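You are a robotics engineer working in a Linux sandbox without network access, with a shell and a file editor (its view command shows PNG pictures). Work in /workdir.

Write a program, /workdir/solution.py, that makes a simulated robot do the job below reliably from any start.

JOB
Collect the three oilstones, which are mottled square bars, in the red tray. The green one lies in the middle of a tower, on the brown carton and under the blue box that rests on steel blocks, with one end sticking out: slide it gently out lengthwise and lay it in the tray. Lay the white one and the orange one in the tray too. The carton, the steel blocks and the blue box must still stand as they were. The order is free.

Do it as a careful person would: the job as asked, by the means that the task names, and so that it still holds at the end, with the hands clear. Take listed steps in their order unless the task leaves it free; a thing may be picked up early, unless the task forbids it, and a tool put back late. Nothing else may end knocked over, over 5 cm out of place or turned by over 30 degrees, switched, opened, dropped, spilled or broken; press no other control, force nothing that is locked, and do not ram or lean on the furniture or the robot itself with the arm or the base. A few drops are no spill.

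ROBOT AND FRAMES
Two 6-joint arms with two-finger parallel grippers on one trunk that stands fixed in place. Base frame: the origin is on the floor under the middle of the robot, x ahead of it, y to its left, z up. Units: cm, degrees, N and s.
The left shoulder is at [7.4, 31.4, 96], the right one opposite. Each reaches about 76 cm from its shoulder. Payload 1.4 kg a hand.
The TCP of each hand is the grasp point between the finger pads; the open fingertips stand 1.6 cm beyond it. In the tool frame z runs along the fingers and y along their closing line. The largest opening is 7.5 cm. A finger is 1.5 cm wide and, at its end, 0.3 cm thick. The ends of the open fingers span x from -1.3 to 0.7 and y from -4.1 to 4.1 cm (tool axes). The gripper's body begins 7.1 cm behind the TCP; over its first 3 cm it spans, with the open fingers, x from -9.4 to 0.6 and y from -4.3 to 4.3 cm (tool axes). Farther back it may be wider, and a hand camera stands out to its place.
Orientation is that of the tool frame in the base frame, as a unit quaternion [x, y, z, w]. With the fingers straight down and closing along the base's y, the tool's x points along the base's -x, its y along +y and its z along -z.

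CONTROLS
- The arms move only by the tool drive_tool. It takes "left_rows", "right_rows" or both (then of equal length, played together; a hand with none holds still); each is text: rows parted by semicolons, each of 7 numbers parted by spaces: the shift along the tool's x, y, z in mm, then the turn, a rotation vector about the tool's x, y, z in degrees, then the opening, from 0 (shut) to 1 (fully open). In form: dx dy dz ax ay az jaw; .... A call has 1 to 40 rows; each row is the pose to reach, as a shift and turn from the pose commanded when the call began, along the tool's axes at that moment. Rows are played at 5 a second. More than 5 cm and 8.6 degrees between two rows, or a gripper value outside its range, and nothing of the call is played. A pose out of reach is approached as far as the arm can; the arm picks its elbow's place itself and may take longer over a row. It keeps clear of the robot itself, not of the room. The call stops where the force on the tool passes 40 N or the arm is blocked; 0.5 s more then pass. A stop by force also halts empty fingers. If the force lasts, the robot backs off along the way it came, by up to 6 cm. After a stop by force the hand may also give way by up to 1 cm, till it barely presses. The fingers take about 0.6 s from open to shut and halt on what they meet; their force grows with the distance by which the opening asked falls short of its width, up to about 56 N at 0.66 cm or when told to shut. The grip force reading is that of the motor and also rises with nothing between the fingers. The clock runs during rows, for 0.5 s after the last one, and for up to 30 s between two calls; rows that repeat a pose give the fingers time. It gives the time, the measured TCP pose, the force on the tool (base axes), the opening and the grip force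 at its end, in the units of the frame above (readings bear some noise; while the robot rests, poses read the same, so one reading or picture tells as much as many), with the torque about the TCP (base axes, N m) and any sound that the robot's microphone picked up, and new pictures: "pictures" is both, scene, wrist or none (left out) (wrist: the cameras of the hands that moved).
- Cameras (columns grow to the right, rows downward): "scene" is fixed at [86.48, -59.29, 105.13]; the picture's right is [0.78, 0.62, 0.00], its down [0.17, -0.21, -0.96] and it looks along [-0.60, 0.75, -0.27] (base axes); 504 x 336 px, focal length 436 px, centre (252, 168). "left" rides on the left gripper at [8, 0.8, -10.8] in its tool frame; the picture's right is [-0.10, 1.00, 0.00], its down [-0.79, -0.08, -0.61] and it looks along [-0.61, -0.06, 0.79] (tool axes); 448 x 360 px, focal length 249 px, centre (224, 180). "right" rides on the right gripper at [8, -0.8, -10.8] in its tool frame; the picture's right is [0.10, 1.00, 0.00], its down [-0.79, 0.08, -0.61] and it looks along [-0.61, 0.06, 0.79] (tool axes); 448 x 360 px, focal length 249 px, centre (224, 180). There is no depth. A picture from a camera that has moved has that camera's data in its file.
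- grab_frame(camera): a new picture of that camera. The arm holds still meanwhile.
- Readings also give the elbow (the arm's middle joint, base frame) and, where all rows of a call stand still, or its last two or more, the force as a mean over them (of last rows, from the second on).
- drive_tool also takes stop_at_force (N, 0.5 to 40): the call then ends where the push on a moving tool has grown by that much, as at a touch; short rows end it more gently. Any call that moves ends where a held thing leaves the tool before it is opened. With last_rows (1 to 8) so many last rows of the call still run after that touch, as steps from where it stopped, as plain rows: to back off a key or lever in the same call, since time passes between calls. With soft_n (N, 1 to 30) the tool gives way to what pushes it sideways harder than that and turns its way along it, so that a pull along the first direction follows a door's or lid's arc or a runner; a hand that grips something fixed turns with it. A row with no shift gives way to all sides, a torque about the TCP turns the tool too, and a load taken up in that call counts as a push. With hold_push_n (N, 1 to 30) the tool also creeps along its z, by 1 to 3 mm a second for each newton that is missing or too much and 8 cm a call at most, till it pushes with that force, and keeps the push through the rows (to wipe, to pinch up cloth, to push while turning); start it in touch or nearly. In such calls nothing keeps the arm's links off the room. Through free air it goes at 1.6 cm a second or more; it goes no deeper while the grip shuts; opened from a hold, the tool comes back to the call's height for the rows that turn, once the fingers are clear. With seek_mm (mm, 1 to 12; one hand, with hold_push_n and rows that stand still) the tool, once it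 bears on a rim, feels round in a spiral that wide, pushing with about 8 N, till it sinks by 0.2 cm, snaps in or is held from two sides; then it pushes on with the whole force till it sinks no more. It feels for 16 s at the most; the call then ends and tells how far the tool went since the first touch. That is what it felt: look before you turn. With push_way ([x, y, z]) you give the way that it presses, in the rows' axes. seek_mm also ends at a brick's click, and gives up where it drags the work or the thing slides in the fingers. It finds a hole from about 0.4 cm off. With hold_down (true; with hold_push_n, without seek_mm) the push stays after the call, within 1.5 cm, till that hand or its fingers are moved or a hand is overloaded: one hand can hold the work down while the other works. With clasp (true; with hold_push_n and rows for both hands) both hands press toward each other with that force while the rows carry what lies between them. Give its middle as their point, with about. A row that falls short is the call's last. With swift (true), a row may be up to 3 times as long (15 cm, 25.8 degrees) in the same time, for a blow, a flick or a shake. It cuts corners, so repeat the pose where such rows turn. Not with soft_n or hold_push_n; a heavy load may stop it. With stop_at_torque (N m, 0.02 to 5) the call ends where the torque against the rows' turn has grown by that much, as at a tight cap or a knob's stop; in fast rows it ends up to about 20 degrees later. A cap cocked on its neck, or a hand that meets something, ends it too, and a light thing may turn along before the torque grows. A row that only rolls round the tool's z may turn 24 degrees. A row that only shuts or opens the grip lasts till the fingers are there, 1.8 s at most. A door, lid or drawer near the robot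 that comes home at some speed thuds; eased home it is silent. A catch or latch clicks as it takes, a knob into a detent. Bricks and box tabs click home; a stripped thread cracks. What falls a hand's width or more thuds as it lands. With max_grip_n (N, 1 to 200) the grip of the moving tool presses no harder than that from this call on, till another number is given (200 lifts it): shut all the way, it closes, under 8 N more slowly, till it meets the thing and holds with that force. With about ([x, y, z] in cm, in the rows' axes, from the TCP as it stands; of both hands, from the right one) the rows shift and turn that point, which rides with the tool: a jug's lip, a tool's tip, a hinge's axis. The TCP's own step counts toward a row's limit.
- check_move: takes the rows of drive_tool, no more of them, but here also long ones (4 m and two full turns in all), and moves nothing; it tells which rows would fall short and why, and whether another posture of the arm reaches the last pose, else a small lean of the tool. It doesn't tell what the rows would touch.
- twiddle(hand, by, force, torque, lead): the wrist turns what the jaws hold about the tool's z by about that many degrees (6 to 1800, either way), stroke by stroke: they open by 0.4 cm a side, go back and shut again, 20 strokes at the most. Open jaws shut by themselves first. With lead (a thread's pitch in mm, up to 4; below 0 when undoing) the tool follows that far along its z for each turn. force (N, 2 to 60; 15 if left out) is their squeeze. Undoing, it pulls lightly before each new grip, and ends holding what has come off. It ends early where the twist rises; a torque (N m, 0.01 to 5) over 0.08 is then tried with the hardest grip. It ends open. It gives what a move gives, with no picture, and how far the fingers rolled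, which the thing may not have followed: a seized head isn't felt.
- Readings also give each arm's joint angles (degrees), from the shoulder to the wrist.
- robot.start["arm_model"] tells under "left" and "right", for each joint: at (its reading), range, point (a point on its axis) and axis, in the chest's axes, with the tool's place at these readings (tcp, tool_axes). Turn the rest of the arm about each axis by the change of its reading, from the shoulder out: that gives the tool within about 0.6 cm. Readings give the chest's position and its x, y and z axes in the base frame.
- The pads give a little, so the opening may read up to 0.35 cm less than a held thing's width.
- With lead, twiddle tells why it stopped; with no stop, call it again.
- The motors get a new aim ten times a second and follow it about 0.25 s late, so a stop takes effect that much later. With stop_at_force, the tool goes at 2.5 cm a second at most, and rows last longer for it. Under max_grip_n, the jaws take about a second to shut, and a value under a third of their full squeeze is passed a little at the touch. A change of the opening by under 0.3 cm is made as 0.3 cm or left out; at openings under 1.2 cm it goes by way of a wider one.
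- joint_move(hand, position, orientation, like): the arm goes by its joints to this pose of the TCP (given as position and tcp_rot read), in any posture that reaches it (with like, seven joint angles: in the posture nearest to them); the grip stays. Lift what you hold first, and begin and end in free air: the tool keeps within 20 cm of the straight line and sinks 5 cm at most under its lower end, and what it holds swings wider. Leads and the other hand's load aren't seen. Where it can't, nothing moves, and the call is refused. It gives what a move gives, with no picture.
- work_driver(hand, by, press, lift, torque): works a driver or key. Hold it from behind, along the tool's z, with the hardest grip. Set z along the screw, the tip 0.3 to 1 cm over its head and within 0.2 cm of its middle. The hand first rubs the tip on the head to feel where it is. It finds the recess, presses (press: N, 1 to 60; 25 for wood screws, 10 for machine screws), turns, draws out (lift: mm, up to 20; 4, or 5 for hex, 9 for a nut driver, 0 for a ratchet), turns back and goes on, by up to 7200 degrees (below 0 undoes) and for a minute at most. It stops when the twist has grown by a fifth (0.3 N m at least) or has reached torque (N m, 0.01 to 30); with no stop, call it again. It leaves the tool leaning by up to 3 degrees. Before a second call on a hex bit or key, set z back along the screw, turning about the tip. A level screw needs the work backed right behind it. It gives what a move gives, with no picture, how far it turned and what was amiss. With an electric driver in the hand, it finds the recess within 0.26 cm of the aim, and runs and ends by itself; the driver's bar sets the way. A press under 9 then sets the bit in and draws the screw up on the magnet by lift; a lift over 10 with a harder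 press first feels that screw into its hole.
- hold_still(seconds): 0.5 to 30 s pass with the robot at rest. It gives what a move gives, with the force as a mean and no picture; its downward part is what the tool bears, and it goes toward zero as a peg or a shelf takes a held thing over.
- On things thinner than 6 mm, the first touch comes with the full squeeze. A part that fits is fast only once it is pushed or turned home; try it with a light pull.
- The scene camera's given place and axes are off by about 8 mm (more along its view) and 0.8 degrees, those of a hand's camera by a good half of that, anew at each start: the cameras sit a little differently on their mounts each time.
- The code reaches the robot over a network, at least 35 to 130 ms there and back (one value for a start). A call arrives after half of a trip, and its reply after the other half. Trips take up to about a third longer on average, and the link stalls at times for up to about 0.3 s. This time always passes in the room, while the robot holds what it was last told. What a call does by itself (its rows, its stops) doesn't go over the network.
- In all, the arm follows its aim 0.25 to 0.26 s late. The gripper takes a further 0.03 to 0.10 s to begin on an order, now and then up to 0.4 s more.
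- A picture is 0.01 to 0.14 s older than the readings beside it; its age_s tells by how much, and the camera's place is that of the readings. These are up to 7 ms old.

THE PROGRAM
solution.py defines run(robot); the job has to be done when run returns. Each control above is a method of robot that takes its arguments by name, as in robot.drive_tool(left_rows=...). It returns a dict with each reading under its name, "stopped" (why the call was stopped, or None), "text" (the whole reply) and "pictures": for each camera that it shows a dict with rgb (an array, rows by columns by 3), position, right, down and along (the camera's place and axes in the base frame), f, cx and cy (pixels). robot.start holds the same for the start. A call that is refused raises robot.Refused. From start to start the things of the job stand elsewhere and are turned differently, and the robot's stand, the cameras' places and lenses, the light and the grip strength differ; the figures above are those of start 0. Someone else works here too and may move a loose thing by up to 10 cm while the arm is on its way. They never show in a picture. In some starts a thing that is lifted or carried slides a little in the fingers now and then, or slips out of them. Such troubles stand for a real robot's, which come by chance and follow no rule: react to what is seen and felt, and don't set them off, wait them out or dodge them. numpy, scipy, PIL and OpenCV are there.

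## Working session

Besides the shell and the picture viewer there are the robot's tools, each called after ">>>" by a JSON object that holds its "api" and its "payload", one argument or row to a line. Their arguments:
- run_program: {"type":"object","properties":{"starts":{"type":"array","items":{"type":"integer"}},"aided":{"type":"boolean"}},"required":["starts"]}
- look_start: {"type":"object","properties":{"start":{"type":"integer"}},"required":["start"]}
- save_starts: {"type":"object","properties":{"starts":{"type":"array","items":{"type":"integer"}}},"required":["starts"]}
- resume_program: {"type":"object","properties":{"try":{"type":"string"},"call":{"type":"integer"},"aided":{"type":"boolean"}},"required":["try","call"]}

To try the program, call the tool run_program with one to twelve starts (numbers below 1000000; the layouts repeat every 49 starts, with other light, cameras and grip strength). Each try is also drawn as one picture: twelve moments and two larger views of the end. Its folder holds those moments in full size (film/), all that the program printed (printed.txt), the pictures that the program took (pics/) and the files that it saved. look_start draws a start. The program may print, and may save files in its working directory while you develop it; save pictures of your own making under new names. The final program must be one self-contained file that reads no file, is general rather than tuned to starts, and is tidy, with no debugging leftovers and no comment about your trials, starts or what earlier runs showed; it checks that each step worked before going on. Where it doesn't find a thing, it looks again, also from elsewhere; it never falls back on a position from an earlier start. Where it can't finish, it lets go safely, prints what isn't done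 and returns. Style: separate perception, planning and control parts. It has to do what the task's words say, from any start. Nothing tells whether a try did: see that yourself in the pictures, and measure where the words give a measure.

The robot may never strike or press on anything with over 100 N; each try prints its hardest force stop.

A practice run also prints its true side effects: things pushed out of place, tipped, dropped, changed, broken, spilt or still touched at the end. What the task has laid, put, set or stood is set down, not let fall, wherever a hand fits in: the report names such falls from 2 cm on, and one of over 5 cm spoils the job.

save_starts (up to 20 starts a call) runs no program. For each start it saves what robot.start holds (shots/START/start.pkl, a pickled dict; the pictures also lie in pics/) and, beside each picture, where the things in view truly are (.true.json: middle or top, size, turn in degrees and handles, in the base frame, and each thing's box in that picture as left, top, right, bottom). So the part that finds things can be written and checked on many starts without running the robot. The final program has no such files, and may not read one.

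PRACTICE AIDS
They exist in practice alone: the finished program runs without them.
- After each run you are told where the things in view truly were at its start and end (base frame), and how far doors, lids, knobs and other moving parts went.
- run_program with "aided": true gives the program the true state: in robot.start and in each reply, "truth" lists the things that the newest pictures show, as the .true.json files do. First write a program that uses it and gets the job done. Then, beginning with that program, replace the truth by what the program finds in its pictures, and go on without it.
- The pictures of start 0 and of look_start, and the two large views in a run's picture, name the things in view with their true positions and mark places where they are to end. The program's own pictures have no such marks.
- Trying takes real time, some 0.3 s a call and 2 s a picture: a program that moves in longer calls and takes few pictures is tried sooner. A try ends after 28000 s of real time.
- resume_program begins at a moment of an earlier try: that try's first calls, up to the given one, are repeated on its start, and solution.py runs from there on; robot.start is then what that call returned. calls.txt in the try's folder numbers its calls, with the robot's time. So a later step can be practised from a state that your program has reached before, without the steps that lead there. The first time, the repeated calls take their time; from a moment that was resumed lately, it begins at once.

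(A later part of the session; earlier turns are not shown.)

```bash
            depth = 12.0 if thing.holder else picture.bench_depth(self.world.camera(picture.camera))
            maps = {thing.name: picture.mottle(depth, thing.name != "green")}
        return lambda states: np.mean([self._contrast(name, states, likeness, clear)
                                       for name, likeness in maps.items()], 0)

    # ---- what may have become of it

    def _slides(self, thing, step):
        """The moves over the bench that a coarse search for a thing tries."""
        low, high = WORKSPACE - self.world.place_of(thing.name)[:2]
        if thing.known:
            low, high = np.clip(low, -SEARCH_RADIUS, -step), np.clip(high, step, SEARCH_RADIUS)
        turns = np.arange(-30, 31, 15) if thing.known else np.arange(-90, 90, 15)
        turns = (0,) if thing.name in self.world.tower else turns
        return grid(*map(np.arange, low, high, (step, step)), (0,), (0,), (0,), turns)

    def _falls(self, stone, step, slope, height):
        """The moves by which a stone comes to rest near its place, on its own or propped up."""
        x, y, _ = self.world.place_of(stone.name)
        near = np.arange(-SEARCH_RADIUS, SEARCH_RADIUS, step)
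        x, y, turn = grid(x + near, y + near, np.arange(0, 360 if slope % 90 else 180, 15)).T
        z = self.world.bench_height() + height + np.abs(spin(Y, slope)[2, :3]) @ stone.half
        poses = nudge(spin(UP, turn) @ spin(Y, -slope), np.c_[x, y, np.full_like(x, z)])
        room = self.world.axis_room(stone.name, poses) - STONE_WIDTH / 2
        propped = room < step / 2 if slope % 90 or height else True
        return self.world.moves_to(stone.name, poses[propped & (room > -step / 2)])

    def _guesses(self, score, into_state, moves, steps, count):
        """The states, a few at the most, that these moves lead to and that stand out best."""
        state = self.world.state
        rough = score(state + moves @ into_state) if len(moves) else np.zeros(1)
        for _ in range(count):
            if rough.max() < 0.1:
                return
            best = moves[rough.argmax()]
            apart = np.abs((moves - best + 90) % 180 - 90)
            rough[(apart <= 4.1 * steps)[:, [0, 1, 5]].all(1)] = 0
            for scale in (1, 0.6, 0.35):
                near = best + self.world.random.normal(size=(120, 6)) * steps * scale
                best = near[np.argsort(score(state + near @ into_state))[-8:]].mean(0)
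            yield state + best @ into_state

    def _hypotheses(self, names, score, sought, tumbled):
        """What may have become of some things: a state to start from, how far round it to
        search, how far from it they may be, and how unlikely it is."""
        world, thing = self.world, self.world.things[names[0]]
        into_state = sum(np.eye(len(world.state))[world.slots[name]] for name in names)
        free = np.array([1, 1, 1, 1, 1, thing.name not in world.tower])

        def widened(spread):
            return world.cov + into_state.T @ np.diag((free * spread) ** 2) @ into_state

        if thing.known:
            yield world.state, world.cov, world.cov, 0.0
        if thing.holder:
            yield world.state, widened(SLIDE_SPREAD), widened(SLIDE_SPREAD), SLID
            along = np.r_[thing.anchor[:3, 0], 0, 0, 0] @ into_state
            near = widened(SLIDE_SPREAD) + np.outer(along, along)
            for shift in (-7.5, -5, -2.5, 2.5, 5, 7.5):
                yield world.state + shift * along, near, near + 16 * np.outer(along, along), TUMBLED
        elif sought:
            step, count = (1.3, 4) if thing.kind == "stone" else (2.0, 2)
            steps = free * [step / 2, step / 2, 0, 0, 0, 7]
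            flat = widened(GUESS_SPREAD), widened(MOVED_SPREAD), MOVED
            if thing.known:
                yield world.state, *flat
            for state in self._guesses(score, into_state, self._slides(thing, step), steps, count):
                yield state, *flat
            if tumbled and thing.known and thing.kind == "stone":
                tilted = widened(GUESS_SPREAD + TILT_SPREAD), widened(MOVED_SPREAD + TILT_SPREAD)
                for slope, height in RESTS:
                    moves = self._falls(thing, step, slope, height)
                    for state in self._guesses(score, into_state, moves, steps, 2):
                        yield (state, *tilted, TUMBLED) if slope or height else (state, *flat)

    def _inside_another(self, thing, state):
        pose = self.world.pose(thing.name, state)
        return thing.kind == "stone" and self.world.axis_room(thing.name, pose) < 0.2

    def _find(self, names, sought, tumbled):
        """The best fit for some things that move as one, or None; sought ones may have moved."""
        thing, matcher = self.world.things[names[0]], self.matcher
        score = self._scorer(names, tumbled)
        scale = self.picture.focal / np.linalg.norm(origin(matcher.frame(thing.name)))
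        coarse = np.clip((0.35 if thing.kind == "stone" else 0.5) * scale, 1.5, 5)
        widths = [*np.geomspace(coarse, 1, 7), 1, 1]
        fits = []
        for state, near, cov, penalty in self._hypotheses(names, score, sought, tumbled):
            in_place = any(fit.match > SURE and fit.penalty < MOVED for fit in fits)
            if in_place and penalty >= MOVED and (thing.holder or not tumbled):
                break
            for start, first in ((state, 0), (matcher.capture(names, score, state, near), 3)):
                fit = matcher.align(names, start, state, cov, widths[first:])
                fit.contrast, fit.penalty = score(fit.state[None])[0], penalty
                fit.outline, fit.steep = matcher.aspect(thing.name, fit.state)
                impossible = penalty and self._inside_another(thing, fit.state)
                if fit.convincing(thing) and not impossible:
                    fits.append(fit)
        return max(fits, key=lambda fit: fit.merit(thing), default=None)

    # ---- the hands, the bench and the whole picture

    def _fit_fingers(self):
        """Calibrates where a hand camera sits, from the outline of the open fingers."""
        world, side = self.world, self.picture.camera
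        shifts, widths = 0.5 * np.vstack([np.zeros(3), CORNERS]), (8, 6, 4, 3, 2, 1.5, 1, 1)
        if world.mount_known[side]:
            shifts, widths = shifts[:1], widths[-3:]
        fits = []
        for shift in shifts:
            state = world.state.copy()
            state[world.slots[side, "mount"]][:3] += shift
            fits.append(self.matcher.align(["fingers"], state, world.state, world.cov, widths))
        best = max(fits, key=lambda fit: fit.match)
        if best.match > 0.6:
            world.accept(best)
            world.mount_known[side] = True

    def _cover_hands(self):
        """Marks what the grippers hide."""
        world, picture = self.world, self.picture
        for side in SIDES:
            frame = invert(world.camera(picture.camera)) @ world.tool(side)
            margin = 3 if world.mount_known[side] or side != picture.camera else 12
            for shape in gripper_shapes(world.opening[side]):
                local = carry(frame, shape)
                if side == picture.camera or local[:, 2].min() > 1:
                    picture.cover(picture.clear, local, margin)

    def _trace_bench(self):
        """Follows the bench from the things toward the robot, as far as it shows unbroken."""
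        world, picture = self.world, self.picture
        (near, right), (_, left) = np.min(world.footholds, 0), np.max(world.footholds, 0)
        steps = np.arange(max(near, TRACE_LIMIT) + 2, TRACE_LIMIT - 0.25, -0.5)
        points = grid(steps, np.arange(right, left + 1), (world.bench_height(),))
        local = carry(invert(world.camera(picture.camera)), points)
        colours = sample(picture.colour, picture.project(local)).reshape(len(steps), -1, 3)
        visible = self.matcher.visible(local).reshape(len(steps), -1)
        for k in range(4, len(steps)):
            both = visible[k] & visible[k - 4]
            change = np.linalg.norm(colours[k] - colours[k - 4], axis=1)[both]
            if len(change) < 12 or np.median(change) > EDGE_CONTRAST:
                return
            world.bench_traced = min(world.bench_traced, steps[k])

    def observe(self, sought=(), tumbled=False):
        """Updates the belief from the picture; gives the names of the things that it confirms.

        Known things are looked for round their places, unknown sought ones everywhere."""
        world, camera = self.world, self.picture.camera
        if camera in SIDES and world.opening[camera] > 4:
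            self._fit_fingers()
        self._cover_hands()
        found = []
        for names in (world.tower, ["tray"], *([n] for n in STONES if n not in world.tower)):
            thing = world.things[names[0]]
            in_view = thing.known and max(self.matcher.edges(name)[1] for name in names) > 0.2
            if thing.holder in (None, camera) and (in_view or thing.name in sought):
                fit = self._find(names, thing.name in sought, tumbled)
                if fit is not None:
                    world.accept(fit, names)
                    found += names
        if "tray" in found:
            self._trace_bench()
        return found
EOF
python3 - <<'EOF'
exec(open('/workdir/dev/ed.py').read())
edit('/workdir/src/a_geometry.py',
('''        """The joint angles for a pose, with the elbow never quite straight, and the reach left over."""''',
 '''        """The joint angles for a pose, with the elbow never quite straight; and the reach left."""'''),
('''        span = np.clip(np.hypot(out, rise), 2, self.UPPER + self.FORE - 0.1)
        excess = self.UPPER ** 2 - self.FORE ** 2
        upper = np.arctan2(rise, out) + np.arccos((span ** 2 + excess) / (2 * self.UPPER * span))
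        fore = np.arctan2(rise, out) - np.arccos((span ** 2 - excess) / (2 * self.FORE * span))
''','''        chord = np.clip(np.hypot(out, rise), 2, self.UPPER + self.FORE - 0.1)
        excess = self.UPPER ** 2 - self.FORE ** 2
        upper = np.arctan2(rise, out) + np.arccos((chord ** 2 + excess) / (2 * self.UPPER * chord))
        fore = np.arctan2(rise, out) - np.arccos((chord ** 2 - excess) / (2 * self.FORE * chord))
'''),
('''        """How far a pose lies inside the reach and the joint ranges (cm; 4 degrees count as 1)."""''',
 '''        """How far a pose lies inside the reach and the joint ranges (4 degrees count as 1 cm)."""'''),
('''        return np.minimum(reach, np.minimum(joints - low, high - joints).min(-1) / 4)

''','''        return np.minimum(reach, np.minimum(joints - low, high - joints).min(-1) / 4)
'''))
EOF
tail -c 120 src/a_geometry.py | cat -A | tail -3; awk 'length>100{print FILENAME": "FNR": "length}' src/a*.py src/b*.py
```

```text
w, high = self.limits.T + errors$
        return np.minimum(reach, np.minimum(joints - low, high - joints).min(-1) / 4)$
$
```

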